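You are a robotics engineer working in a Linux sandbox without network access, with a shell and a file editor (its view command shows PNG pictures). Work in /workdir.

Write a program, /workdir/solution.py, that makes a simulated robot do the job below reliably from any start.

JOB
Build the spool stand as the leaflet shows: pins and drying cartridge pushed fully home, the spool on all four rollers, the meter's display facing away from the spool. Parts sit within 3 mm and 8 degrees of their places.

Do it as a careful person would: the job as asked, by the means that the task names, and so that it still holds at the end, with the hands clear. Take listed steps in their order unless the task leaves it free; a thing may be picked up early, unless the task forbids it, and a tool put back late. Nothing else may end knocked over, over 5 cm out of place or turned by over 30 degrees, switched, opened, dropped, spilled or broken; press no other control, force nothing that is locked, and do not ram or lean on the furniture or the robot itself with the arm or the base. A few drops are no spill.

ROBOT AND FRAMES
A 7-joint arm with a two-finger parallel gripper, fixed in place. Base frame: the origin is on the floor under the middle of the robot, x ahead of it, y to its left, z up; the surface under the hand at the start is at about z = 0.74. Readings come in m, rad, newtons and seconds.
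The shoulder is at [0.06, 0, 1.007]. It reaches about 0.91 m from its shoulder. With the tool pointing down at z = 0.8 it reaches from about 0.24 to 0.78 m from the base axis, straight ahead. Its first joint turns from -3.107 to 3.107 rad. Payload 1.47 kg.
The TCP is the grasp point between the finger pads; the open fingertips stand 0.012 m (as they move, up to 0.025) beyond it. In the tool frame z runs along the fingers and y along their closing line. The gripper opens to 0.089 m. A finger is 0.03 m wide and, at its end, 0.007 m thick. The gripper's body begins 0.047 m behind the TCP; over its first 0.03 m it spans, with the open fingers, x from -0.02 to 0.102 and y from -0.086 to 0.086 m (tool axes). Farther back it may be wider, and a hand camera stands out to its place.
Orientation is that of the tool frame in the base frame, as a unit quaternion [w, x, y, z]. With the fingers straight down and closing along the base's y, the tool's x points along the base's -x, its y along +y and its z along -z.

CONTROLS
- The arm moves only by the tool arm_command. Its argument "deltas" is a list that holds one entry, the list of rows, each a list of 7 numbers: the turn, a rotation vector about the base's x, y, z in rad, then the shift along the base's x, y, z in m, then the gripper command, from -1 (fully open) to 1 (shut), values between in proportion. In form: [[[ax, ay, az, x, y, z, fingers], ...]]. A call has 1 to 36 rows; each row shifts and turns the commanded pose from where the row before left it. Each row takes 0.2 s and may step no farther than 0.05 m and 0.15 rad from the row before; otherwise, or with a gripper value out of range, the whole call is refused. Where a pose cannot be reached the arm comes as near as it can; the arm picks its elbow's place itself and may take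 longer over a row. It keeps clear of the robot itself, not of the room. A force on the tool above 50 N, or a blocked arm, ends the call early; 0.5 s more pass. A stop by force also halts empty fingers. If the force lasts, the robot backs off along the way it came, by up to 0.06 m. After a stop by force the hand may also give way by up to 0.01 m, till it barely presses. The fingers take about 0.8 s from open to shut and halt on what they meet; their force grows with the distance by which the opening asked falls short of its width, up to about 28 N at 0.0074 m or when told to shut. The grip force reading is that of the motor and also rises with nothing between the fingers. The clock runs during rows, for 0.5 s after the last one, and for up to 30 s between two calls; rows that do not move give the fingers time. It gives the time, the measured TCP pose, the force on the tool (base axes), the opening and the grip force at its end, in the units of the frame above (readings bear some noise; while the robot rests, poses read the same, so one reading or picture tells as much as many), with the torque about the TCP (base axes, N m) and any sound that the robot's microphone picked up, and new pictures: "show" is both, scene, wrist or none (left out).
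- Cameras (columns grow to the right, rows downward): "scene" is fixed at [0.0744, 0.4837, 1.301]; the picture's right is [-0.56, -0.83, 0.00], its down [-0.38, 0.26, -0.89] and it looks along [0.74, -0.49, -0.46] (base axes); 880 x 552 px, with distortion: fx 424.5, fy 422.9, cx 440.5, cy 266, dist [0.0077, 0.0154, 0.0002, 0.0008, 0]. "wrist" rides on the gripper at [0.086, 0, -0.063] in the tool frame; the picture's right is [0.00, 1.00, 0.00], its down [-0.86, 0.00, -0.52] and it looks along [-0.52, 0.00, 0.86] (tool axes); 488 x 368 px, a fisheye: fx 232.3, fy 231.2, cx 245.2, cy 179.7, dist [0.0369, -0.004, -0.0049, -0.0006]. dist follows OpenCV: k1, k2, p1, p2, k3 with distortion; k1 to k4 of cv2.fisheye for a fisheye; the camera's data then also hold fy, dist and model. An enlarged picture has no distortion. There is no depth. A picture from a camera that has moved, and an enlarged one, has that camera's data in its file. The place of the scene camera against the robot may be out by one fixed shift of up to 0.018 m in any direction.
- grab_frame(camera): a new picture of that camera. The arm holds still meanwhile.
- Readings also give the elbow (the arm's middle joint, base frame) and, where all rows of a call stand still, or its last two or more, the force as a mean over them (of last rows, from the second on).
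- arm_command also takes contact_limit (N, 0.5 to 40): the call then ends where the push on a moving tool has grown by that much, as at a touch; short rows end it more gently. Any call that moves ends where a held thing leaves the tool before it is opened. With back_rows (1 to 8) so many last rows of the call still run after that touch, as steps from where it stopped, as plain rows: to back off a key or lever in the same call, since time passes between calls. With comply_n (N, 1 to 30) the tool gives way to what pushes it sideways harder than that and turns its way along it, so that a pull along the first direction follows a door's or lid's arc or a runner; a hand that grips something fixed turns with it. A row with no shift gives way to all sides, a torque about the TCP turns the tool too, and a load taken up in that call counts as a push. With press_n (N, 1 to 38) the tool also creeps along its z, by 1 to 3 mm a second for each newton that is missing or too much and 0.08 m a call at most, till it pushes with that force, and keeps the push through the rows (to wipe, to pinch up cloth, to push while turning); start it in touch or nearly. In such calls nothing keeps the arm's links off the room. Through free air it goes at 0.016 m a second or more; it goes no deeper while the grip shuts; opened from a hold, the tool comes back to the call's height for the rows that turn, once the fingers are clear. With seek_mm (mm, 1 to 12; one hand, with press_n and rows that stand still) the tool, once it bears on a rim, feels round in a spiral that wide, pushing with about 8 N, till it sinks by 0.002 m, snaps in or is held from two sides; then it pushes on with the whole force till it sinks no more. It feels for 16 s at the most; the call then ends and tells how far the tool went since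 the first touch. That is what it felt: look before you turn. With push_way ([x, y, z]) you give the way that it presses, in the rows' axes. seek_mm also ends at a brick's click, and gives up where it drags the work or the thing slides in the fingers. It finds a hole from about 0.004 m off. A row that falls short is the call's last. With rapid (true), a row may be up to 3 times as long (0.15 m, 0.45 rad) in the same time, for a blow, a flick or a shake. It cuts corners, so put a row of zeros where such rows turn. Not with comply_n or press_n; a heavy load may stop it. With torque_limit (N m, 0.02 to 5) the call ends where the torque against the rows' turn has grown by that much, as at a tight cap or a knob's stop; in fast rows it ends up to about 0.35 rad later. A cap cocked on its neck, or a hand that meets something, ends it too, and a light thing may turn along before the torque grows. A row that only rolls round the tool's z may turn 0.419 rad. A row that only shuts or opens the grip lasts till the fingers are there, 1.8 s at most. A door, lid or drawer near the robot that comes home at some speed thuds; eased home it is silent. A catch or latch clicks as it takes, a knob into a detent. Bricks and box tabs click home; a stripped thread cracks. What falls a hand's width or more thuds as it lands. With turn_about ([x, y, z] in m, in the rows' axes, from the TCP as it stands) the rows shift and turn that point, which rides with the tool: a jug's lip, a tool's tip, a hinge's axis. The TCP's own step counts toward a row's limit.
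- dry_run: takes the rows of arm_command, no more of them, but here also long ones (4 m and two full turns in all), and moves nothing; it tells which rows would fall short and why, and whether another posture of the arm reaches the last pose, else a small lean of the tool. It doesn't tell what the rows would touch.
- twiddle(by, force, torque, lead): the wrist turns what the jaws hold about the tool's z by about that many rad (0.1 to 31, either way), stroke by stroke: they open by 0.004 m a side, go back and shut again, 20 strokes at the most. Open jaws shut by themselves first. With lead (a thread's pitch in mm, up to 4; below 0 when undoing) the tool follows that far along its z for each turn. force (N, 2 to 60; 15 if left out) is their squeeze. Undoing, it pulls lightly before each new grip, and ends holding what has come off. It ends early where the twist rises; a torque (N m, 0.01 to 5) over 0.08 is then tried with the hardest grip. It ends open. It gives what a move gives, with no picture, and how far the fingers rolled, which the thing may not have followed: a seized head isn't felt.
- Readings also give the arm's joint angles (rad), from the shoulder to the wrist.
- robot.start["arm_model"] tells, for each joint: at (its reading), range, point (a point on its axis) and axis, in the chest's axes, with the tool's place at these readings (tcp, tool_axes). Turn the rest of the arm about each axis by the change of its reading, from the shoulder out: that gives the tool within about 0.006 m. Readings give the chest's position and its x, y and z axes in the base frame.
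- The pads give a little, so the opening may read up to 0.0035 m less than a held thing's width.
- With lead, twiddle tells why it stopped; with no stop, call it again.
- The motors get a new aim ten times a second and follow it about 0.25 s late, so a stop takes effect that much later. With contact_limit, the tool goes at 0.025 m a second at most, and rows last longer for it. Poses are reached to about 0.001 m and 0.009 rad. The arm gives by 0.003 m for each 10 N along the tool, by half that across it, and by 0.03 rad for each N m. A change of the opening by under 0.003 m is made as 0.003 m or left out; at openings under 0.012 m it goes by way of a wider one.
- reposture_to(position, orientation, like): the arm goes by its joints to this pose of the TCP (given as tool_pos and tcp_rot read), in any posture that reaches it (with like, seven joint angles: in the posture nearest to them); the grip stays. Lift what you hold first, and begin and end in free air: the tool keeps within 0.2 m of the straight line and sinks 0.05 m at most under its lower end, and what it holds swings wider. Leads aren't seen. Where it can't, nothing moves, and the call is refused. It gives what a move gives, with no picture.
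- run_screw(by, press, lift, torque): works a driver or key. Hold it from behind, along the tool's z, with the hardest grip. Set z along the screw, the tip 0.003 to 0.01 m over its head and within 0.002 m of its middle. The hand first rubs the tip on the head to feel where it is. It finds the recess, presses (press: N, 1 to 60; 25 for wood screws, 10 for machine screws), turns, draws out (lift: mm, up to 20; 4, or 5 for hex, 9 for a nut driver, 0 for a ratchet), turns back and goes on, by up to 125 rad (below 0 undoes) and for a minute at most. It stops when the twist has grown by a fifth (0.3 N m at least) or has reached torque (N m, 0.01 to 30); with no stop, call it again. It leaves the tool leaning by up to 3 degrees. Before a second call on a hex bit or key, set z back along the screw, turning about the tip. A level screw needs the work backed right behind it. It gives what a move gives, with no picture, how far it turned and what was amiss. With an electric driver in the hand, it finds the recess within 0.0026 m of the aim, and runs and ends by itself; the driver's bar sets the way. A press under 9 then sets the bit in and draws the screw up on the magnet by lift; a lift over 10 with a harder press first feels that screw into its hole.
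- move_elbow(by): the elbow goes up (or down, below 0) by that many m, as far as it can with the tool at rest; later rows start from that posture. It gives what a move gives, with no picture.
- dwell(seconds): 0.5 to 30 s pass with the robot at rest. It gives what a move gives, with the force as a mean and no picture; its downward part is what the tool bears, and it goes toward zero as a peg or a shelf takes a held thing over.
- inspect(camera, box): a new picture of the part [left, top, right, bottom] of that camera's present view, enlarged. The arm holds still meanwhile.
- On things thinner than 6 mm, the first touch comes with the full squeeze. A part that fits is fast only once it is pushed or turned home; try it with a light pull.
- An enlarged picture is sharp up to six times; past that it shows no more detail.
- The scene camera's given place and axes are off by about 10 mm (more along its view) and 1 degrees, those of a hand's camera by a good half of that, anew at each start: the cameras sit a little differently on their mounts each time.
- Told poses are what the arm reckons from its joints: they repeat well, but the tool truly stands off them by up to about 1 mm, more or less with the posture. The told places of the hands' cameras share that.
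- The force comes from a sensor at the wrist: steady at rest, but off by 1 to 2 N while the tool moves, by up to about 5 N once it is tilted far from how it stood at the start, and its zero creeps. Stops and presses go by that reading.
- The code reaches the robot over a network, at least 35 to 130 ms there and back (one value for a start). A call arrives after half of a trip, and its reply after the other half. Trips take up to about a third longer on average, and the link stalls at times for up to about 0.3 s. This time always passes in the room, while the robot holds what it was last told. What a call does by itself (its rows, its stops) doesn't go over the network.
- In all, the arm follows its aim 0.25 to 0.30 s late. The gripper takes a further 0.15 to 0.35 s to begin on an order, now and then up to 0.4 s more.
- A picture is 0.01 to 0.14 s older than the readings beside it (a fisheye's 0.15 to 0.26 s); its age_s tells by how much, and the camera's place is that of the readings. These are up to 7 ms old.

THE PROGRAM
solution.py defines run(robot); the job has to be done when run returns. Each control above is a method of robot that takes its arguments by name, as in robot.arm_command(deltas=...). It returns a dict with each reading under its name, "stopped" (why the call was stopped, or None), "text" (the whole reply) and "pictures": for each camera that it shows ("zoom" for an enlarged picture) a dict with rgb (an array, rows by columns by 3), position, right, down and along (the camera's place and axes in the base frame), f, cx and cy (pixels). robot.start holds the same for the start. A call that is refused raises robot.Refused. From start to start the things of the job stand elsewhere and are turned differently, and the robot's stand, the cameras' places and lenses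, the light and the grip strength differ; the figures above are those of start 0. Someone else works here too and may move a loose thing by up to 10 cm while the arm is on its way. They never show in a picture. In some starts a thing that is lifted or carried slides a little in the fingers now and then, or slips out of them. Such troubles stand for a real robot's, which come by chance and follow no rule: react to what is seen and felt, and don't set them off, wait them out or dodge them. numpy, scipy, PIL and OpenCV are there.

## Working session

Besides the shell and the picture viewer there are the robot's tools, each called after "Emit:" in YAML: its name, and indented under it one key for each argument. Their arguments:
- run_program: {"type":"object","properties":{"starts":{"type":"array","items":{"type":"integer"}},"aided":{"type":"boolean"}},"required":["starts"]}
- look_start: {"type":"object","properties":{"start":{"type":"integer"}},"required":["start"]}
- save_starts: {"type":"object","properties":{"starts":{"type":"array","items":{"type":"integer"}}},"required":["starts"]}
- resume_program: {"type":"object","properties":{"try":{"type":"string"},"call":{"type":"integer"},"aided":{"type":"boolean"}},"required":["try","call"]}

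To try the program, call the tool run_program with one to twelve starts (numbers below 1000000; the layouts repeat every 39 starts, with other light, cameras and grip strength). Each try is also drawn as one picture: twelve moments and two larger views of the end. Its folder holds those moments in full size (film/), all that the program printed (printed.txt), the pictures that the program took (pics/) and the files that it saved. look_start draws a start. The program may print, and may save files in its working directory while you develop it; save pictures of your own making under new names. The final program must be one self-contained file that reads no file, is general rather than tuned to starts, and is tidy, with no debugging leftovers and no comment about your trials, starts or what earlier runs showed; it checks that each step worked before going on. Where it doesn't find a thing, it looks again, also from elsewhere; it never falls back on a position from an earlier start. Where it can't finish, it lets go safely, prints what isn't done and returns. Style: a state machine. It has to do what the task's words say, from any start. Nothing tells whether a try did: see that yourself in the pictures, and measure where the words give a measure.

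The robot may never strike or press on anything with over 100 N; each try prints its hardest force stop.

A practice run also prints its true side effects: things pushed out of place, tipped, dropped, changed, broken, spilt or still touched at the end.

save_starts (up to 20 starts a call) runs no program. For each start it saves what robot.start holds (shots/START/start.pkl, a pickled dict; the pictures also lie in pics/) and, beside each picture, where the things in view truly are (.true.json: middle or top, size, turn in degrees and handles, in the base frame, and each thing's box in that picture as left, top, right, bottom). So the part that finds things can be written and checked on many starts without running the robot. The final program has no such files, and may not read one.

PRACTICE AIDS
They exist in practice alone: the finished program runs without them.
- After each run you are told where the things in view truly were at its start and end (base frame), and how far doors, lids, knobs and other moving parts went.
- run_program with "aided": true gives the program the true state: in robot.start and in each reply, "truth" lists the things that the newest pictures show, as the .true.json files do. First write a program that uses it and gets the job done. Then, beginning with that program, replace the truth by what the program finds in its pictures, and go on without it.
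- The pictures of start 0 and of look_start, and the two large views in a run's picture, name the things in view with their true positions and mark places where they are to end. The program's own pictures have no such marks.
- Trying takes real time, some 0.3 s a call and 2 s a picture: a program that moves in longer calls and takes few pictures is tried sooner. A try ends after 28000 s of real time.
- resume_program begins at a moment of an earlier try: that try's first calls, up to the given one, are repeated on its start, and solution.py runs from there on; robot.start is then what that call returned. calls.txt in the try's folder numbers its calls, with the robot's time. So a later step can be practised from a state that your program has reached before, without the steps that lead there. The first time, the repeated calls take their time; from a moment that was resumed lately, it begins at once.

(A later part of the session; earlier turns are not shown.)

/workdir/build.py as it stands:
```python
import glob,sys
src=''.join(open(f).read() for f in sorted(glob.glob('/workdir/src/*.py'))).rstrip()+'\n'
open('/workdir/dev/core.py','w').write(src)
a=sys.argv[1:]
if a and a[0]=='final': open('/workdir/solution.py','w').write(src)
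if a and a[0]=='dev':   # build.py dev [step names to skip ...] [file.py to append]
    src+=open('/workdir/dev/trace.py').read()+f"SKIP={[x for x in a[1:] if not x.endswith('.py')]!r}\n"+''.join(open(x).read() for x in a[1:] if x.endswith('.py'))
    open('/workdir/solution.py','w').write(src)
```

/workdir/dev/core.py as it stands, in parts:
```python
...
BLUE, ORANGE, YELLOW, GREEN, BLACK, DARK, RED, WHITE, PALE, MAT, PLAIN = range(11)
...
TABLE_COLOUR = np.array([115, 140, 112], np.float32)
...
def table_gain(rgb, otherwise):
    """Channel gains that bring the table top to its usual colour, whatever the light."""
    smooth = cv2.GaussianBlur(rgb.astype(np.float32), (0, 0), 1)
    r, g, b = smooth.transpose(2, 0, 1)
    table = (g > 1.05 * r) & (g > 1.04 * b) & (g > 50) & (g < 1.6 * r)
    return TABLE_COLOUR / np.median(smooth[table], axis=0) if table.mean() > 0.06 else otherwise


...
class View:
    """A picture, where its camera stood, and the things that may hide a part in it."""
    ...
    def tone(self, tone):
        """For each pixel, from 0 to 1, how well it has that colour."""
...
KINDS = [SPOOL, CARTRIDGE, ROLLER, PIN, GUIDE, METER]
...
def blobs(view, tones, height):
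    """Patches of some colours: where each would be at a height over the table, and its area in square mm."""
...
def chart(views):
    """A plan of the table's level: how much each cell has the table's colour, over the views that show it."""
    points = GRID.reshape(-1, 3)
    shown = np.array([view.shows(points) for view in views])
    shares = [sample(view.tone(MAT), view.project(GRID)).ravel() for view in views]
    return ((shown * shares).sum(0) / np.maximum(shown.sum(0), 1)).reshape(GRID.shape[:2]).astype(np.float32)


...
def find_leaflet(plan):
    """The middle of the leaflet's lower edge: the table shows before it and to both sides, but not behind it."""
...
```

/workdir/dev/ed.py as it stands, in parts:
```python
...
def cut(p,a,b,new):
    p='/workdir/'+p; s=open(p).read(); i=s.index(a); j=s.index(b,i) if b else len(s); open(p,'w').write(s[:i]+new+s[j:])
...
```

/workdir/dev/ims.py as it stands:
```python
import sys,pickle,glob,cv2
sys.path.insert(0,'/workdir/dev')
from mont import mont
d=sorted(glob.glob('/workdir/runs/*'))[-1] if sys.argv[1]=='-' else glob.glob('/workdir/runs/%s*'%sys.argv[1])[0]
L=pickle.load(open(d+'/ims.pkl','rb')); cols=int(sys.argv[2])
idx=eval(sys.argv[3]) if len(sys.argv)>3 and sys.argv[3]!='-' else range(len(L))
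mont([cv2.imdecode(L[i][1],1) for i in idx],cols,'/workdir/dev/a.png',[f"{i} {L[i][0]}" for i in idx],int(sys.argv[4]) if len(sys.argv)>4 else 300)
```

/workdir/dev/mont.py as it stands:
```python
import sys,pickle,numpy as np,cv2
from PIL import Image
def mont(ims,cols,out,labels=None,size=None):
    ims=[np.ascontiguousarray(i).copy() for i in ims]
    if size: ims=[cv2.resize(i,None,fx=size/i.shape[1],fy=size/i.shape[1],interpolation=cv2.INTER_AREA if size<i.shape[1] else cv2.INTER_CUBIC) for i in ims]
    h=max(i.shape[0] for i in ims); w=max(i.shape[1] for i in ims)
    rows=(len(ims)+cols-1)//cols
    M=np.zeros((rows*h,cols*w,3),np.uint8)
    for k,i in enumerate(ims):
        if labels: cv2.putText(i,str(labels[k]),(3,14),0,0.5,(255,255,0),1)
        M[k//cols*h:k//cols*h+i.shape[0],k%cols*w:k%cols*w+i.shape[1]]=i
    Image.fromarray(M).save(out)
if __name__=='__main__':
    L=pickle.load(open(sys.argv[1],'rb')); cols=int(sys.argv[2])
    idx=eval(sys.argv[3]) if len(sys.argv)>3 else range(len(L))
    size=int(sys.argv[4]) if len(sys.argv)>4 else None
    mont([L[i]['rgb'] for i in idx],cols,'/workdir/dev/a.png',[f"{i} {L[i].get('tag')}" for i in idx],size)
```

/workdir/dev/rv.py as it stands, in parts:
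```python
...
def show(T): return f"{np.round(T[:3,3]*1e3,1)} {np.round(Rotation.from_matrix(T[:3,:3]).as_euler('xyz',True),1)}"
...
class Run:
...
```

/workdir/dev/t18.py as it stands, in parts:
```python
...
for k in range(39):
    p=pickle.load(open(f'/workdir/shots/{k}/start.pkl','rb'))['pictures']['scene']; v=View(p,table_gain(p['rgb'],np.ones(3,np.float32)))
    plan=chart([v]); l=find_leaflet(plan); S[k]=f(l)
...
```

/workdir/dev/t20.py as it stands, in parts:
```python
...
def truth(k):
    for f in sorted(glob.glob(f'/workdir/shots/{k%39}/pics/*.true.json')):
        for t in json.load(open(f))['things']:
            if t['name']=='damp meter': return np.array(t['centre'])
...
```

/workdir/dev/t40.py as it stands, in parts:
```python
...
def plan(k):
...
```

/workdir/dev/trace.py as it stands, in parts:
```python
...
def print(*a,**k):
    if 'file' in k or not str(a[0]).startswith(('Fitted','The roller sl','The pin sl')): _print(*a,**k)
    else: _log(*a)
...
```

View /workdir/dev/a.png

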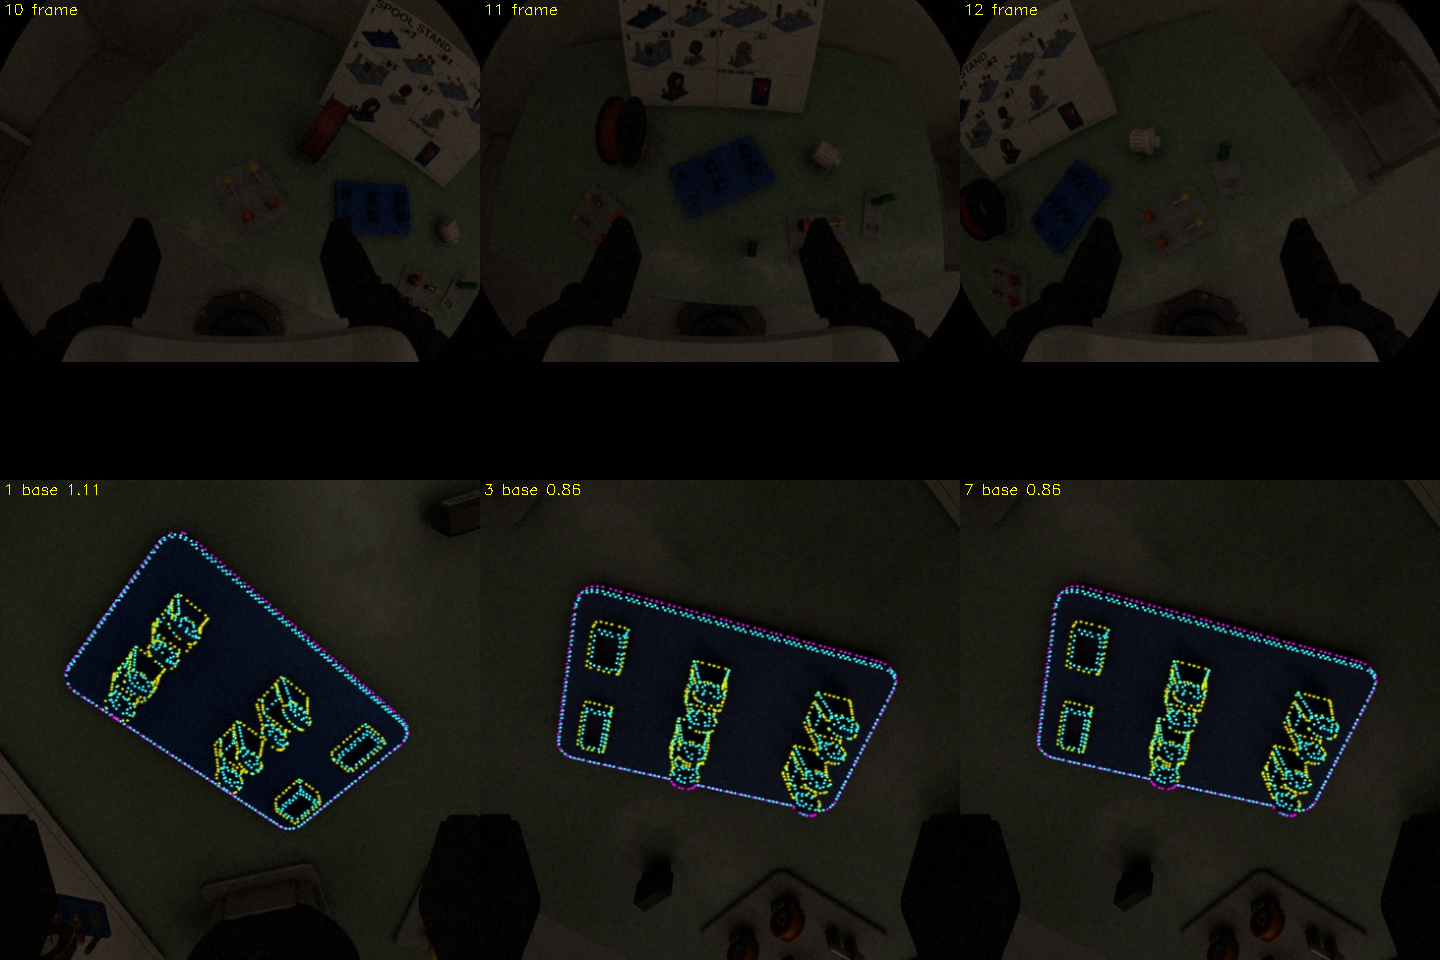

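```bash
cd /workdir; cat src/c_vision.py; python3 dev/ims.py 036_start155 3 "[181,182,184,185,187,13]" 480
```

```text
# ---------------------------------------------------------------- pictures

MOUNT = pose(turn(Y * -0.54324) @ turn(Z * math.pi / 2), (0.08613, 0, -0.06374))
TABLE_COLOUR = np.array([115, 140, 112], np.float32)
HUES = {BLUE: (207, 22, 0.30), ORANGE: (18, 10, 0.48), YELLOW: (44, 12, 0.42),
        GREEN: (118, 20, 0.38), RED: (-2, 10, 0.36)}


def ramp(x, middle, width):
    return np.clip((x - middle) / width + 0.5, 0, 1)


def table_gain(rgb, otherwise):
    """Channel gains that bring the table top to its usual colour, whatever the light."""
    smooth = cv2.GaussianBlur(rgb.astype(np.float32), (0, 0), 1)
    r, g, b = smooth.transpose(2, 0, 1)
    table = (g > 1.05 * r) & (g > 1.04 * b) & (g > 50) & (g < 1.6 * r)
    return TABLE_COLOUR / np.median(smooth[table], axis=0) if table.mean() > 0.06 else otherwise


def sample(image, pixels):
    pixels = pixels.astype(np.float32)
    return cv2.remap(image, pixels[..., 0], pixels[..., 1], cv2.INTER_LINEAR, borderMode=cv2.BORDER_REPLICATE)


class Lens:
    def __init__(self, picture):
        self.focal = np.array([picture["f"], picture.get("fy", picture["f"])])
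        self.centre = np.array([picture["cx"], picture["cy"]])
        self.size = np.array(picture["rgb"].shape[1::-1])
        self.fisheye = picture.get("model") == "fisheye"
        self.dist = np.asarray(picture.get("dist", np.zeros(5)), float)

    def project(self, points):
        xy = points[..., :2] / np.maximum(points[..., 2:], 1e-3)
        r = np.maximum(norm(xy, axis=-1, keepdims=True), 1e-9)
        k = self.dist
        if self.fisheye:
            a = np.arctan(r)
            xy = xy / r * a * (1 + k[0] * a ** 2 + k[1] * a ** 4 + k[2] * a ** 6 + k[3] * a ** 8)
        else:
            xy = xy * (1 + k[0] * r ** 2 + k[1] * r ** 4)
        return xy * self.focal + self.centre

    def ray(self, pixel):
        want = (np.asarray(pixel, float) - self.centre) / self.focal
        xy = want.copy()
        for _ in range(25):
            xy += want - (self.project(np.r_[xy, 1]) - self.centre) / self.focal
        return unit(np.r_[xy, 1])

    def shows(self, pixels, border=5):
        inside = ((pixels > border) & (pixels < self.size - border)).all(-1)
        if self.fisheye:
            inside &= norm((pixels - self.centre) / self.focal, axis=-1) < 1.05
        return inside


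class View:
    """A picture, where its camera stood, and the things that may hide a part in it."""

    def __init__(self, picture, gain, mount_error=np.eye(4), reading=None):
        axes = Rotation.from_matrix(np.c_[picture["right"], picture["down"], picture["along"]]).as_matrix()
        self.told, self.hand = pose(axes, picture["position"]), []
        if reading:
            self.tool = pose(axes @ MOUNT[:3, :3].T, reading["tool_pos"])
            self.told = self.tool @ MOUNT
            self.hand = [(hand_shapes(round(reading["opening"] / MM)).seen, self.tool)]
        self.mount(mount_error)
        self.lens = Lens(picture)
        self.rgb = (picture["rgb"] * gain).astype(np.float32)
        self.soft = cv2.GaussianBlur(np.sqrt(self.rgb) * 16, (0, 0), 0.7)
        self.maps = {}

    def mount(self, error):
        self.camera = self.told @ error
        self.eye = self.camera[:3, 3]

    def project(self, points):
        return self.lens.project((points - self.eye) @ self.camera[:3, :3])

    def on_level(self, pixel, z):
        ray = self.camera[:3, :3] @ self.lens.ray(pixel)
        return self.eye + ray * (z - self.eye[2]) / min(ray[2], -1e-3)

    def shows(self, points, others=()):
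        """Which points lie in the picture, hidden neither by the hand nor by other shapes."""
        shown = self.lens.shows(self.project(points)) & ((points - self.eye) @ self.camera[:3, 2] > 0)
        for shape, T in [*self.hand, *others]:
            shown &= ~shape.crosses(apply(inv(T), points), apply(inv(T), self.eye), grow=2 * MM)
        return shown

    def scale(self, point):
        """Pixels to the metre at a point."""
        across = self.camera[:3, :2].T * MM
        return norm(self.project(point + across) - self.project(point), axis=1).mean() / MM

    def tone(self, tone):
        """For each pixel, from 0 to 1, how well it has that colour."""
        if "hsv" not in self.maps:
            smooth = cv2.GaussianBlur(self.rgb, (0, 0), 0.7) / 255
            self.maps["hsv"] = cv2.cvtColor(smooth, cv2.COLOR_RGB2HSV).transpose(2, 0, 1)
        if tone not in self.maps:
            hue, saturation, value = self.maps["hsv"]
            if tone in (BLACK, DARK):
                share = ramp(-value, -0.28 if tone == BLACK else -0.36, 0.1) * ramp(-saturation * value, -0.06, 0.03)
            elif tone == WHITE:
                warm = ramp(-abs(hue - 45), -30, 16) * ramp(value, 0.56, 0.12)
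                shaded = np.maximum(ramp(-saturation, -0.11, 0.05),
                                    ramp(-saturation, -0.22, 0.05) * ramp(-abs(hue - 55), -32, 10))
                share = np.maximum(warm, 0.45 * shaded * ramp(value, 0.2, 0.1))
            elif tone == PALE:
                around = cv2.medianBlur(np.clip(value * 255, 140, 255).astype(np.uint8), 51) / 255
                share = ramp(value / around, 1.17, 0.1) * ramp(-saturation, -0.17, 0.05)
            elif tone == MAT:
                share = ramp(-abs(hue - 120), -26, 10) * ramp(-abs(saturation - 0.22), -0.14, 0.04)
            else:
                middle, spread, least = HUES[tone]
                off = abs((hue - middle + 180) % 360 - 180)
                share = ramp(-off, -spread, 6) * ramp(saturation, least, 0.16) * ramp(saturation * value, 0.055, 0.03)
            self.maps[tone] = share.astype(np.float32)
        return self.maps[tone]

    def reduced(self, tone, cell):
        """A colour map, or with tone None the edges' doubled directions, in cells of that many pixels."""
        if (tone, cell) not in self.maps:
            full = self.soft if tone is None else self.tone(tone)
            small = cv2.resize(full, None, fx=1 / cell, fy=1 / cell, interpolation=cv2.INTER_AREA)
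            if tone is None:
                gx, gy = (cv2.Sobel(small, cv2.CV_32F, *d) / 8 for d in ((1, 0), (0, 1)))
                energy = (gx * gx + gy * gy).sum(2)
                small = np.dstack([(gx * gx - gy * gy).sum(2), 2 * (gx * gy).sum(2)]) / (energy + 60)[..., None]
            self.maps[tone, cell] = small
        return self.maps[tone, cell]


# ---------------------------------------------------------------- fitting shapes to pictures

class Outline:
    """The edges of a shape that a view shows, as pixels with outward normals."""

    def __init__(self, view, shape, T, others=(), most=700):
        eye = apply(inv(T), view.eye)
        ray = eye - shape.points
        front0, front1 = (ray * shape.side0).sum(1) > 0, (ray * shape.side1).sum(1) > 0
        rim = front0 != front1
        i = np.flatnonzero(rim | (shape.sharp & front0 & front1))
        self.thinned = max(1.0, len(i) / (2 * most))
        i = i[np.arange(0, len(i), self.thinned).astype(int)]
        i = i[~shape.crosses(shape.points[i], eye)]
        whole = max(shape.length[i].sum(), 1e-9)
        i = i[view.lens.shows(view.project(apply(T, shape.points[i])))]
        for other, place in list(others) + view.hand:
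            to_other = inv(place) @ T
            grow = -1e-4 if other is shape else 3e-4
            i = i[~other.crosses(apply(to_other, shape.points[i]), apply(to_other, eye), 0.01, grow)]
        self.seen = shape.length[i].sum() / whole
        self.points, self.rim, self.tone = shape.points[i], rim[i], shape.tone[i]
        self.pixels = view.project(apply(T, self.points))
        along = view.project(apply(T, self.points + 1e-4 * shape.along[i])) - self.pixels
        stretch = np.maximum(norm(along, axis=1), 1e-9)
        self.weight = stretch / 1e-4 * shape.length[i] * self.thinned
        out = np.cross(shape.along[i], ray[i])
        out *= (np.sign((out * (shape.side0 + shape.side1)[i]).sum(1)) / np.maximum(norm(out, axis=1), 1e-12))[:, None]
        normal = along[:, ::-1] * [1, -1] / stretch[:, None]
        outward = view.project(apply(T, self.points + 1e-4 * out)) - self.pixels
        self.normals = normal * np.where((normal * outward).sum(1) < 0, -1, 1)[:, None]
        self.outer = self.rim & (self.tone != PLAIN)
        for tone in set(self.tone[self.outer]):
            j = np.flatnonzero(self.outer & (self.tone == tone))
            self.outer[j] = ~shape.crosses(self.points[j] + 8e-4 * out[j], eye, -2.0, tone=tone)

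    def __len__(self):
        return len(self.points)


def best_shift(view, outline, reach):
    """The shift in pixels that lays an outline best on the picture's edges and colours, and its score."""
    cell = 1 if reach <= 14 else 2 ** math.ceil(math.log2(reach / 14))
    steps = np.arange(-math.ceil(reach / cell), math.ceil(reach / cell) + 1)
    shifts = np.stack(np.meshgrid(steps, steps), -1).reshape(1, -1, 2)
    every = slice(None, None, 1 + len(outline) // 300)
    at = ((outline.pixels[every] + 0.5) / cell - 0.5)[:, None] + shifts
    normals, outer, tones = outline.normals[every], outline.outer[every], outline.tone[every]
    weight = outline.weight[every] * np.where(outline.rim[every], 1, 0.5)
    doubled = np.c_[normals[:, 0] ** 2 - normals[:, 1] ** 2, 2 * normals[:, 0] * normals[:, 1]]
    score = weight @ (sample(view.reduced(None, cell), at) * doubled[:, None]).sum(2) / weight.sum()
    for tone in set(tones[outer]):
        j = outer & (tones == tone)
        colour, aside = view.reduced(tone, cell), 1.5 * normals[j][:, None]
        score += weight[j] @ (sample(colour, at[j] - aside) - sample(colour, at[j] + aside)) / weight[outer].sum()
    k = np.argmax(score - 0.05 * (norm(shifts[0], axis=1) * cell / reach) ** 2)
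    return shifts[0, k] * cell, score[k]


def edge_offsets(view, outline, reach):
    """Along each normal, the way to the likeliest edge, and that edge's strength."""
    steps = np.arange(-reach - 1, reach + 1.01, 0.5)
    across = outline.normals[:, None] * steps[None, :, None]
    along = outline.normals[:, ::-1] * [1, -1]
    profile = sum(sample(view.soft, (outline.pixels + d * along)[:, None] + across) for d in (-1.5, 0, 1.5)) / 3
    slope = norm(profile[:, 2:] - profile[:, :-2], axis=2)
    before, middle, after, steps = slope[:, :-2], slope[:, 1:-1], slope[:, 2:], steps[2:-2]
    peak = (middle >= before) & (middle > after) & (middle > 1.5)
    liking = np.where(peak, np.sqrt(middle) * np.exp(-(steps / reach) ** 2), 0)
    rows, k = np.arange(len(outline)), liking.argmax(1)
    fine = 0.25 * ((before - after) / np.minimum(before - 2 * middle + after, -1e-6))[rows, k]
    found = liking[rows, k] > 0
    return np.where(found, steps[k] + fine, reach), np.where(found, middle[rows, k], 0)


def pixel_rates(view, points, T):
    """How the points' pixels move with each of the six nudges of T."""
    here = view.project(apply(T, points))
    return np.stack([view.project(apply(nudged(T, 1e-5 * e), points)) - here for e in np.eye(6)], -1) / 1e-5


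def spread(shift, turns, axes=np.eye(3)):
    """Covariance of a pose from its deviations along (mm) and about (degrees) the given axes."""
    sigma = np.r_[np.ones(3) * shift * MM, np.radians(np.ones(3) * turns)]
    both = np.kron(np.eye(2), axes)
    return both @ np.diag(sigma ** 2) @ both.T


class Fit:
    """A shape laid onto its edges in some views, starting from a pose known as well as the covariance says."""

    def __init__(self, views, shape, T, covariance, others=()):
        self.views, self.shape, self.others = views, shape, others
        self.T, self.guess, self.prior = T, T, inv(covariance)
        self.match = self.sharp = self.colour = self.score = self.seen = 0.0

    def outlines(self, most=700):
        both = [(view, Outline(view, self.shape, self.T, self.others, most)) for view in self.views]
        return [(view, outline) for view, outline in both if len(outline) > 8]

    def step(self, matrix, vector):
        self.T = nudged(self.T, np.linalg.solve(matrix + self.prior, vector + self.prior @ change(self.T, self.guess)))

    def slide(self, reach):
        """Shifts the shape, without turning it, to the best place within reach."""
        while reach:
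            matrix, vector, matches = np.zeros((6, 6)), np.zeros(6), []
            for view, outline in self.outlines(300):
                middle = outline.points.mean(0)
                shift, match = best_shift(view, outline, max(3.0, reach * view.scale(apply(self.T, middle))))
                rates = pixel_rates(view, middle, self.T) * [1, 1, 1, 0, 0, 0]
                matrix += rates.T @ rates
                vector += rates.T @ shift
                matches.append(match * min(1.0, 2 * outline.seen))
            self.match = np.mean(matches) if matches else 0.0
            self.step(matrix, vector)
            reach = reach / 4 if reach > 8 * MM else 0
        return self

    def polish(self, first=()):
        """Draws the shape's edges onto those of the pictures, looking less far (mm) each round."""
        for reach in (*first, 2.0, 1.4, 1.0, 0.7, 0.5, 0.4, 0.4):
            matrix, vector = np.zeros((6, 6)), np.zeros(6)
            for view, outline in self.outlines():
                reach_px = max(1.5, round(2 * reach * MM * view.scale(apply(self.T, self.shape.middle))) / 2)
                offset, strength = edge_offsets(view, outline, reach_px)
                rates = (pixel_rates(view, outline.points, self.T) * outline.normals[:, :, None]).sum(1)
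                weight = outline.weight * np.minimum(strength / 8, 1) * np.where(outline.rim, 0.02, 0.01)
                left = offset
                for width in (1.0, 0.6, 0.4):
                    robust = weight / (1 + (left / (width * reach_px)) ** 2) ** 2
                    part, pull = rates.T @ (rates * robust[:, None]), rates.T @ (robust * offset)
                    trial = np.linalg.solve(part + self.prior, pull + self.prior @ change(self.T, self.guess))
                    left = offset - rates @ trial
                matrix += part
                vector += pull
            self.step(matrix, vector)
        return self.judge()

    def judge(self):
        """Shares of the rim that lie on an edge (sharp) and have the right colour inside (colour)."""
        sharp, colour, rim, outer, self.seen = 0.0, 0.0, 1e-9, 1e-9, 0.0
        for view, outline in self.outlines():
            scale = view.scale(apply(self.T, self.shape.middle))
            close = max(0.9, 0.3 * MM * scale)
            offset, strength = edge_offsets(view, outline, round(4 * close) / 2)
            weight = outline.weight * np.where(outline.rim, 1, 0.3)
            sharp += weight @ ((abs(offset) < close) * np.minimum(strength / 5, 1))
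            rim += weight.sum()
            for tone in set(outline.tone[outline.outer]):
                j = outline.outer & (outline.tone == tone)
                inside = outline.pixels[j] - outline.normals[j] * max(1.5, 0.7 * MM * scale)
                colour += outline.weight[j] @ sample(view.tone(tone), inside[:, None])[:, 0]
                outer += outline.weight[j].sum()
            self.seen = max(self.seen, outline.seen)
        self.sharp, self.colour = sharp / rim, colour / outer
        self.score = self.sharp + 0.5 * self.colour
        return self


def best_fit(views, shape, guesses, covariance, reach, others=(), keep=3):
    fits = sorted((Fit(views, shape, T, covariance, others).slide(reach) for T in guesses), key=lambda f: -f.match)
    first = (4, 3) if reach > 0.015 else ()
    return max((fit.polish(first) for fit in fits[:keep]), key=lambda fit: fit.score)


def fan(T, half, step, axis=Z, pivot=np.zeros(3)):
    """T turned in steps (degrees) to both sides, about an axis that passes its origin at an offset."""
    turns = np.radians(np.arange(-half, half + 1e-6, step))[:, None] * axis
    return [nudged(T, np.r_[pivot - turn(by) @ pivot, by]) for by in turns]
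```

View /workdir/dev/a.png

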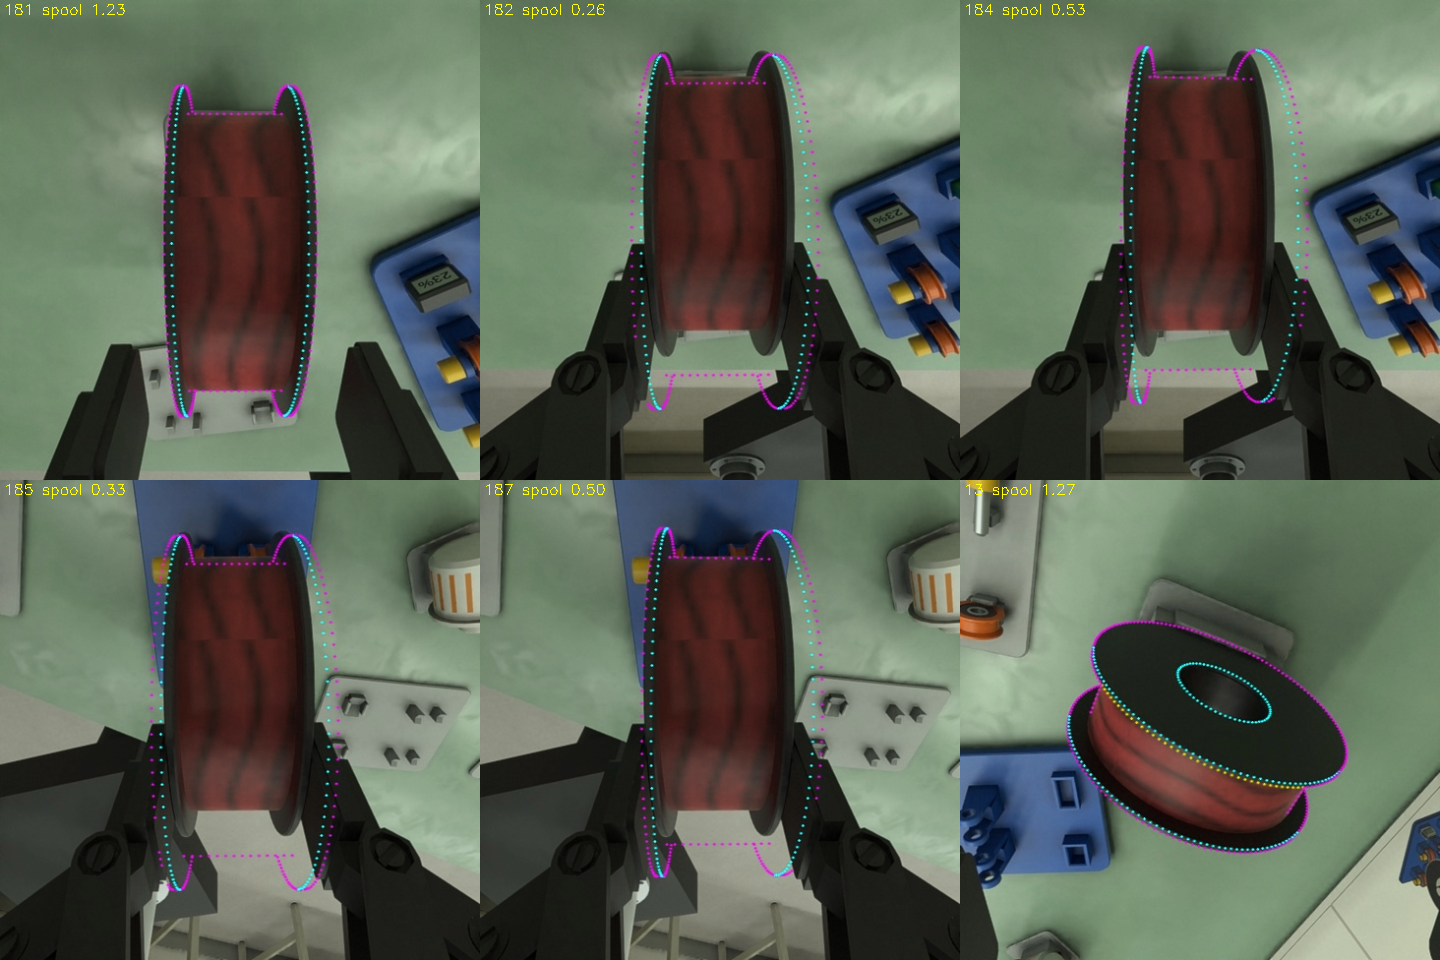

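Emit:
save_starts:
  starts: [144,200,201,202,203,204,205,206,207,208,209,210,211,212,213,214,215,216,217,218]

```text
shots/144: start.pkl, pics/000_scene.true.json, pics/000_wrist.true.json
shots/200: start.pkl, pics/000_scene.true.json, pics/000_wrist.true.json
shots/201: start.pkl, pics/000_scene.true.json, pics/000_wrist.true.json
shots/202: start.pkl, pics/000_scene.true.json, pics/000_wrist.true.json
shots/203: start.pkl, pics/000_scene.true.json, pics/000_wrist.true.json
shots/204: start.pkl, pics/000_scene.true.json, pics/000_wrist.true.json
shots/205: start.pkl, pics/000_scene.true.json, pics/000_wrist.true.json
shots/206: start.pkl, pics/000_scene.true.json, pics/000_wrist.true.json
shots/207: start.pkl, pics/000_scene.true.json, pics/000_wrist.true.json
shots/208: start.pkl, pics/000_scene.true.json, pics/000_wrist.true.json
shots/209: start.pkl, pics/000_scene.true.json, pics/000_wrist.true.json
shots/210: start.pkl, pics/000_scene.true.json, pics/000_wrist.true.json
shots/211: start.pkl, pics/000_scene.true.json, pics/000_wrist.true.json
shots/212: start.pkl, pics/000_scene.true.json, pics/000_wrist.true.json
shots/213: start.pkl, pics/000_scene.true.json, pics/000_wrist.true.json
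shots/214: start.pkl, pics/000_scene.true.json, pics/000_wrist.true.json
shots/215: start.pkl, pics/000_scene.true.json, pics/000_wrist.true.json
shots/216: start.pkl, pics/000_scene.true.json, pics/000_wrist.true.json
shots/217: start.pkl, pics/000_scene.true.json, pics/000_wrist.true.json
shots/218: start.pkl, pics/000_scene.true.json, pics/000_wrist.true.json
```

Emit:
save_starts:
  starts: [219,220,221,222,223,224,225,226,227,228,229,230,231,232,233,234,235,236,237,238]

```text
shots/219: start.pkl, pics/000_scene.true.json, pics/000_wrist.true.json
shots/220: start.pkl, pics/000_scene.true.json, pics/000_wrist.true.json
shots/221: start.pkl, pics/000_scene.true.json, pics/000_wrist.true.json
shots/222: start.pkl, pics/000_scene.true.json, pics/000_wrist.true.json
shots/223: start.pkl, pics/000_scene.true.json, pics/000_wrist.true.json
shots/224: start.pkl, pics/000_scene.true.json, pics/000_wrist.true.json
shots/225: start.pkl, pics/000_scene.true.json, pics/000_wrist.true.json
shots/226: start.pkl, pics/000_scene.true.json, pics/000_wrist.true.json
shots/227: start.pkl, pics/000_scene.true.json, pics/000_wrist.true.json
shots/228: start.pkl, pics/000_scene.true.json, pics/000_wrist.true.json
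shots/229: start.pkl, pics/000_scene.true.json, pics/000_wrist.true.json
shots/230: start.pkl, pics/000_scene.true.json, pics/000_wrist.true.json
shots/231: start.pkl, pics/000_scene.true.json, pics/000_wrist.true.json
shots/232: start.pkl, pics/000_scene.true.json, pics/000_wrist.true.json
shots/233: start.pkl, pics/000_scene.true.json, pics/000_wrist.true.json
shots/234: start.pkl, pics/000_scene.true.json, pics/000_wrist.true.json
shots/235: start.pkl, pics/000_scene.true.json, pics/000_wrist.true.json
shots/236: start.pkl, pics/000_scene.true.json, pics/000_wrist.true.json
shots/237: start.pkl, pics/000_scene.true.json, pics/000_wrist.true.json
shots/238: start.pkl, pics/000_scene.true.json, pics/000_wrist.true.json
```

Emit:
save_starts:
  starts: [239,240,241,242,243,244,245,246,247,248,249,250,251,252,253,254,255,256,257,258]

```text
shots/239: start.pkl, pics/000_scene.true.json, pics/000_wrist.true.json
shots/240: start.pkl, pics/000_scene.true.json, pics/000_wrist.true.json
shots/241: start.pkl, pics/000_scene.true.json, pics/000_wrist.true.json
shots/242: start.pkl, pics/000_scene.true.json, pics/000_wrist.true.json
shots/243: start.pkl, pics/000_scene.true.json, pics/000_wrist.true.json
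shots/244: start.pkl, pics/000_scene.true.json, pics/000_wrist.true.json
shots/245: start.pkl, pics/000_scene.true.json, pics/000_wrist.true.json
shots/246: start.pkl, pics/000_scene.true.json, pics/000_wrist.true.json
shots/247: start.pkl, pics/000_scene.true.json, pics/000_wrist.true.json
shots/248: start.pkl, pics/000_scene.true.json, pics/000_wrist.true.json
shots/249: start.pkl, pics/000_scene.true.json, pics/000_wrist.true.json
shots/250: start.pkl, pics/000_scene.true.json, pics/000_wrist.true.json
shots/251: start.pkl, pics/000_scene.true.json, pics/000_wrist.true.json
shots/252: start.pkl, pics/000_scene.true.json, pics/000_wrist.true.json
shots/253: start.pkl, pics/000_scene.true.json, pics/000_wrist.true.json
shots/254: start.pkl, pics/000_scene.true.json, pics/000_wrist.true.json
shots/255: start.pkl, pics/000_scene.true.json, pics/000_wrist.true.json
shots/256: start.pkl, pics/000_scene.true.json, pics/000_wrist.true.json
shots/257: start.pkl, pics/000_scene.true.json, pics/000_wrist.true.json
shots/258: start.pkl, pics/000_scene.true.json, pics/000_wrist.true.json
```

Emit:
save_starts:
  starts: [259,260,261,262,263,264,265,266,267,268,269,270,271,272,273,274,275,276,277,278]

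```text
shots/259: start.pkl, pics/000_scene.true.json, pics/000_wrist.true.json
shots/260: start.pkl, pics/000_scene.true.json, pics/000_wrist.true.json
shots/261: start.pkl, pics/000_scene.true.json, pics/000_wrist.true.json
shots/262: start.pkl, pics/000_scene.true.json, pics/000_wrist.true.json
shots/263: start.pkl, pics/000_scene.true.json, pics/000_wrist.true.json
shots/264: start.pkl, pics/000_scene.true.json, pics/000_wrist.true.json
shots/265: start.pkl, pics/000_scene.true.json, pics/000_wrist.true.json
shots/266: start.pkl, pics/000_scene.true.json, pics/000_wrist.true.json
shots/267: start.pkl, pics/000_scene.true.json, pics/000_wrist.true.json
shots/268: start.pkl, pics/000_scene.true.json, pics/000_wrist.true.json
shots/269: start.pkl, pics/000_scene.true.json, pics/000_wrist.true.json
shots/270: start.pkl, pics/000_scene.true.json, pics/000_wrist.true.json
shots/271: start.pkl, pics/000_scene.true.json, pics/000_wrist.true.json
shots/272: start.pkl, pics/000_scene.true.json, pics/000_wrist.true.json
shots/273: start.pkl, pics/000_scene.true.json, pics/000_wrist.true.json
shots/274: start.pkl, pics/000_scene.true.json, pics/000_wrist.true.json
shots/275: start.pkl, pics/000_scene.true.json, pics/000_wrist.true.json
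shots/276: start.pkl, pics/000_scene.true.json, pics/000_wrist.true.json
shots/277: start.pkl, pics/000_scene.true.json, pics/000_wrist.true.json
shots/278: start.pkl, pics/000_scene.true.json, pics/000_wrist.true.json
```

```bash
cd /workdir/dev; cat mont.py; cat > t50.py <<'E'
from rv import *
import os
ks=sorted(int(k) for k in os.listdir('/workdir/shots'))
S={k:pickle.load(open(f'/workdir/shots/{k}/start.pkl','rb')) for k in ks}
cam=sys.argv[1]
tiles=[]
for k in ks:
    im=cv2.resize(S[k]['pictures'][cam]['rgb'],(160,112),interpolation=cv2.INTER_AREA); cv2.putText(im,str(k),(2,12),0,.4,(255,255,0)); tiles.append(im)
while len(tiles)%11: tiles.append(tiles[0]*0)
cv2.imwrite('a.png',np.vstack([np.hstack(tiles[i:i+11]) for i in range(0,len(tiles),11)])[...,::-1])
E
python3 t50.py wrist && echo ok
```

```text
import sys,pickle,numpy as np,cv2
from PIL import Image
def mont(ims,cols,out,labels=None,size=None):
    ims=[np.ascontiguousarray(i).copy() for i in ims]
    if size: ims=[cv2.resize(i,None,fx=size/i.shape[1],fy=size/i.shape[1],interpolation=cv2.INTER_AREA if size<i.shape[1] else cv2.INTER_CUBIC) for i in ims]
    h=max(i.shape[0] for i in ims); w=max(i.shape[1] for i in ims)
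    rows=(len(ims)+cols-1)//cols
    M=np.zeros((rows*h,cols*w,3),np.uint8)
    for k,i in enumerate(ims):
        if labels: cv2.putText(i,str(labels[k]),(3,14),0,0.5,(255,255,0),1)
        M[k//cols*h:k//cols*h+i.shape[0],k%cols*w:k%cols*w+i.shape[1]]=i
    Image.fromarray(M).save(out)
if __name__=='__main__':
    L=pickle.load(open(sys.argv[1],'rb')); cols=int(sys.argv[2])
    idx=eval(sys.argv[3]) if len(sys.argv)>3 else range(len(L))
    size=int(sys.argv[4]) if len(sys.argv)>4 else None
    mont([L[i]['rgb'] for i in idx],cols,'/workdir/dev/a.png',[f"{i} {L[i].get('tag')}" for i in idx],size)
ok
```

View /workdir/dev/a.png

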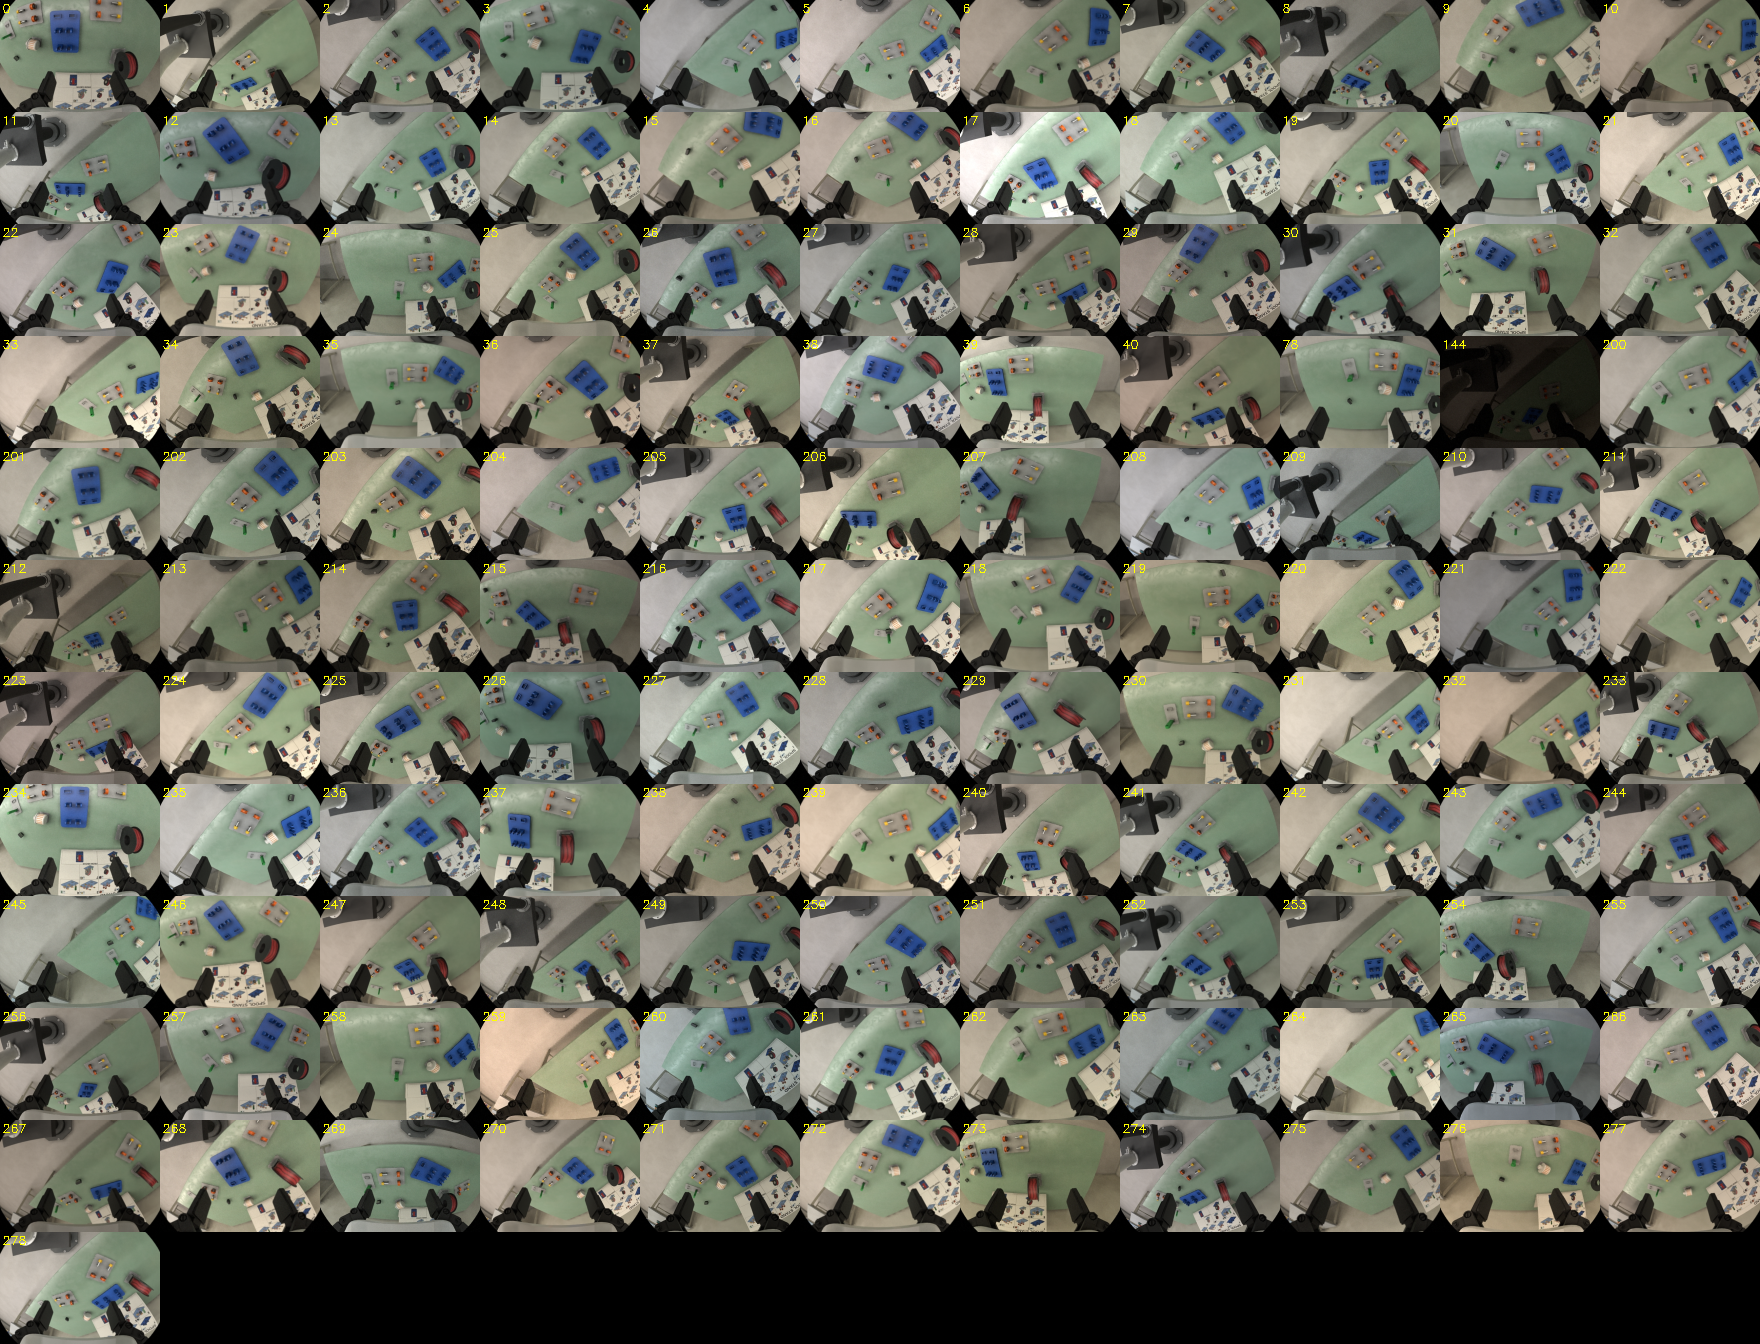

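```bash
cd /workdir/dev; cat ed.py; cat > t51.py <<'E'
from rv import *
import os
ks=sorted(int(k) for k in os.listdir('/workdir/shots'))
S={k:pickle.load(open(f'/workdir/shots/{k}/start.pkl','rb')) for k in ks}
def new(rgb):
    smooth = cv2.GaussianBlur(rgb.astype(np.float32), (0, 0), 1.5)
    r, g, b = smooth.transpose(2, 0, 1)
    table = (g * g > 1.2 * r * b) & (g > 0.35 * np.percentile(g, 90)) & (g < 1.6 * r) & (g>0.9*r)
    return (TABLE_COLOUR / np.median(smooth[table], axis=0), table.mean(), table)
for cam in ('wrist','scene'):
  out=[]
  for k in ks:
    rgb=S[k]['pictures'][cam]['rgb']; o=table_gain(rgb,np.zeros(3)); n,f,t=new(rgb)
    c=TABLE_COLOUR/n
    out.append((k,o,n,f,np.log(c[1]**2/c[0]/c[2])/2,np.log(c[0]/c[2])))
  print(cam,'green',np.percentile([x[4] for x in out],[0,5,50,95,100]),'warm',np.percentile([x[5] for x in out],[0,5,50,95,100]),'frac',np.percentile([x[3] for x in out],[0,5,50,100]))
  for k,o,n,f,gr,w in out:
    if abs(o/n-1).max()>.04 or abs(n[1]-1)>.5: print(k,o,n,'%.2f %.2f %.2f'%(f,gr,w))
E
python3 t51.py
```

```text
def sub(p,a,b):
    p='/workdir/'+p; s=open(p).read(); assert a in s,(p,a); open(p,'w').write(s.replace(a,b))
def cut(p,a,b,new):
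    p='/workdir/'+p; s=open(p).read(); i=s.index(a); j=s.index(b,i) if b else len(s); open(p,'w').write(s[:i]+new+s[j:])
A,B,C,D,E,F,G,H=['src/'+n+'.py' for n in 'a_geometry b_shapes c_vision d_arm e_parts f_world g_eyes h_job'.split()]
wrist green [0.13 0.14 0.17 0.19 0.24] warm [-0.14 -0.04  0.08  0.18  0.34] frac [0.22 0.26 0.35 0.53]
144 [0. 0. 0.] [4.75 5.37 6.5 ] 0.28 0.24 0.34
259 [0. 0. 0.] [0.7  0.84 0.88] 0.25 0.14 0.25
276 [0.9  1.03 1.09] [0.87 1.   1.05] 0.43 0.17 0.22
scene green [0.13 0.13 0.16 0.19 0.2 ] warm [-0.12 -0.05  0.08  0.17  0.25] frac [0.06 0.1  0.24 0.47]
6 [0.95 1.06 1.08] [0.9  1.02 1.03] 0.34 0.15 0.16
10 [0.94 1.06 1.08] [0.89 1.01 1.02] 0.36 0.15 0.16
203 [0. 0. 0.] [0.88 1.03 1.1 ] 0.18 0.16 0.25
209 [1.1  1.09 1.02] [1.06 1.05 1.01] 0.15 0.19 -0.01
211 [0. 0. 0.] [0.84 0.98 1.02] 0.10 0.15 0.22
213 [1.05 1.18 1.22] [1.01 1.14 1.16] 0.32 0.16 0.17
238 [0.97 1.09 1.11] [0.91 1.02 1.03] 0.25 0.16 0.15
240 [1.45 1.62 1.62] [1.42 1.6  1.59] 0.32 0.15 0.14
247 [0.85 0.94 0.97] [0.81 0.92 0.93] 0.40 0.16 0.17
248 [0.98 1.11 1.12] [0.93 1.06 1.06] 0.29 0.14 0.16
251 [0. 0. 0.] [1.02 1.11 1.14] 0.06 0.18 0.14
277 [0.83 0.95 0.96] [0.8  0.9  0.92] 0.38 0.15 0.17
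```

```bash
cd /workdir; cat > dev/e1.py <<'E'
from ed import *
cut(C,'def table_gain','def sample','''def table_gain(rgb, gain):
    """Channel gains that bring the table top to its usual colour, whatever the light; from gains that nearly do."""
    smooth = cv2.GaussianBlur(rgb * gain, (0, 0), 1.5)
    r, g, b = smooth.transpose(2, 0, 1)
    table = (g * g > 1.19 * r * b) & (g > 0.9 * r) & (g < 1.7 * r) & (g > 0.35 * np.percentile(g, 90))
    return gain * TABLE_COLOUR / np.median(smooth[table], axis=0) if table.mean() > 0.06 else gain


''')
E
PYTHONPATH=dev python3 dev/e1.py; python3 build.py; cd dev; cat > t52.py <<'E'
from rv import *
R=Run('036_start144'); ims=[]
g=np.ones(3,np.float32); V=[]
for i,(c,n,p,_,m,r) in enumerate(R.L[:8]):
    p=dict(p); p['rgb']=cv2.imdecode(p['rgb'],1); k=table_gain(p['rgb'],g); g=k if p.get('model')=='fisheye' else g*k[1]/g[1]
    v=View(p,g,m,r); V.append(v); print(i,p.get('model'),g)
vs=V[5:8]; plan=chart(vs); print(plan.sum(), show(find_leaflet(plan)))
for kind in KINDS: print(kind.name,[[(np.round(p[:2]*1e3).astype(int).tolist(),int(a)) for p,a in blobs(v,kind.tones,kind.stored.height) if kind.areas[0]<a<kind.areas[1]] for v in vs])
mont([np.clip(v.rgb,0,255).astype(np.uint8) for v in (V[1],V[3],V[6],V[7])]+[cv2.cvtColor((V[6].tone(t)*255).astype(np.uint8),cv2.COLOR_GRAY2RGB) for t in (MAT,DARK)],3,'a.png',size=560)
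E
python3 t52.py && echo ok
```

```text
0 fisheye [4.91 5.61 6.72]
1 None [4.3  4.91 5.88]
2 None [4.12 4.71 5.64]
3 None [4.79 5.47 6.55]
4 None [4.02 4.6  5.51]
5 fisheye [4.92 5.58 6.77]
6 fisheye [4.85 5.53 6.66]
7 fisheye [4.35 4.96 5.84]
6035.7046 [-20. 960. 740.] [ 0.  0. 50.]
spool [[([304, 636], 7024), ([78, 357], 9411)], [([314, 648], 14135), ([235, 269], 7966)], [([973, -116], 10413), ([325, 637], 23596), ([341, 127], 9785)]]
cartridge [[([-540, 909], 2675), ([136, 606], 1525), ([-126, 554], 1693), ([619, 341], 3202), ([237, 304], 2518), ([180, 285], 2717), ([69, 284], 1234)], [([616, 345], 2562), ([504, 178], 2349), ([712, -50], 1502), ([681, -163], 1764), ([322, 168], 3605)], [([616, 348], 2822)]]
roller [[([653, 749], 138), ([679, 752], 110), ([369, 722], 173), ([487, 712], 108), ([315, 616], 92), ([189, 537], 423), ([136, 522], 415), ([472, 272], 614), ([439, 236], 339)], [([599, 788], 124), ([491, 748], 100), ([470, 718], 105), ([192, 541], 493), ([472, 275], 501), ([135, 525], 467)], [([576, 875], 231), ([568, 841], 214), ([478, 742], 297), ([471, 277], 473), ([434, 236], 451), ([194, 545], 828), ([140, 528], 860)]]
pin [[([-103, 1057], 93), ([585, 868], 138), ([167, 615], 286), ([113, 600], 265), ([533, 219], 266), ([497, 174], 287)], [([514, 900], 186), ([60, 1064], 148), ([27, 1049], 166), ([-27, 1040], 332), ([1035, 62], 162), ([1055, 13], 178), ([935, 81], 232), ([586, 356], 60), ([168, 618], 349), ([114, 602], 399), ([532, 221], 283), ([498, 178], 148)], [([1071, -61], 150), ([1060, -103], 203), ([948, 14], 189), ([1064, -239], 120), ([1019, -236], 139), ([533, 223], 272), ([495, 180], 274), ([174, 618], 436), ([119, 607], 388)]]
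guide [[([646, 178], 1565)], [([649, 178], 1145)], [([650, 180], 767)]]
meter [[([577, 850], 527), ([509, 707], 731), ([583, 359], 853), ([462, 282], 305)], [([623, 797], 284), ([513, 886], 446), ([485, 717], 902), ([-88, 1080], 714), ([-29, 985], 401), ([583, 352], 508), ([-91, 947], 377), ([876, -29], 1709), ([362, 316], 535)], [([1041, -236], 321), ([970, -154], 381), ([907, -60], 578), ([925, -123], 304), ([931, -159], 693), ([584, 862], 363), ([550, 810], 484), ([481, 950], 815), ([472, 720], 1093), ([594, 331], 344), ([200, 529], 293), ([132, 582], 448), ([151, 513], 312)]]
ok
```

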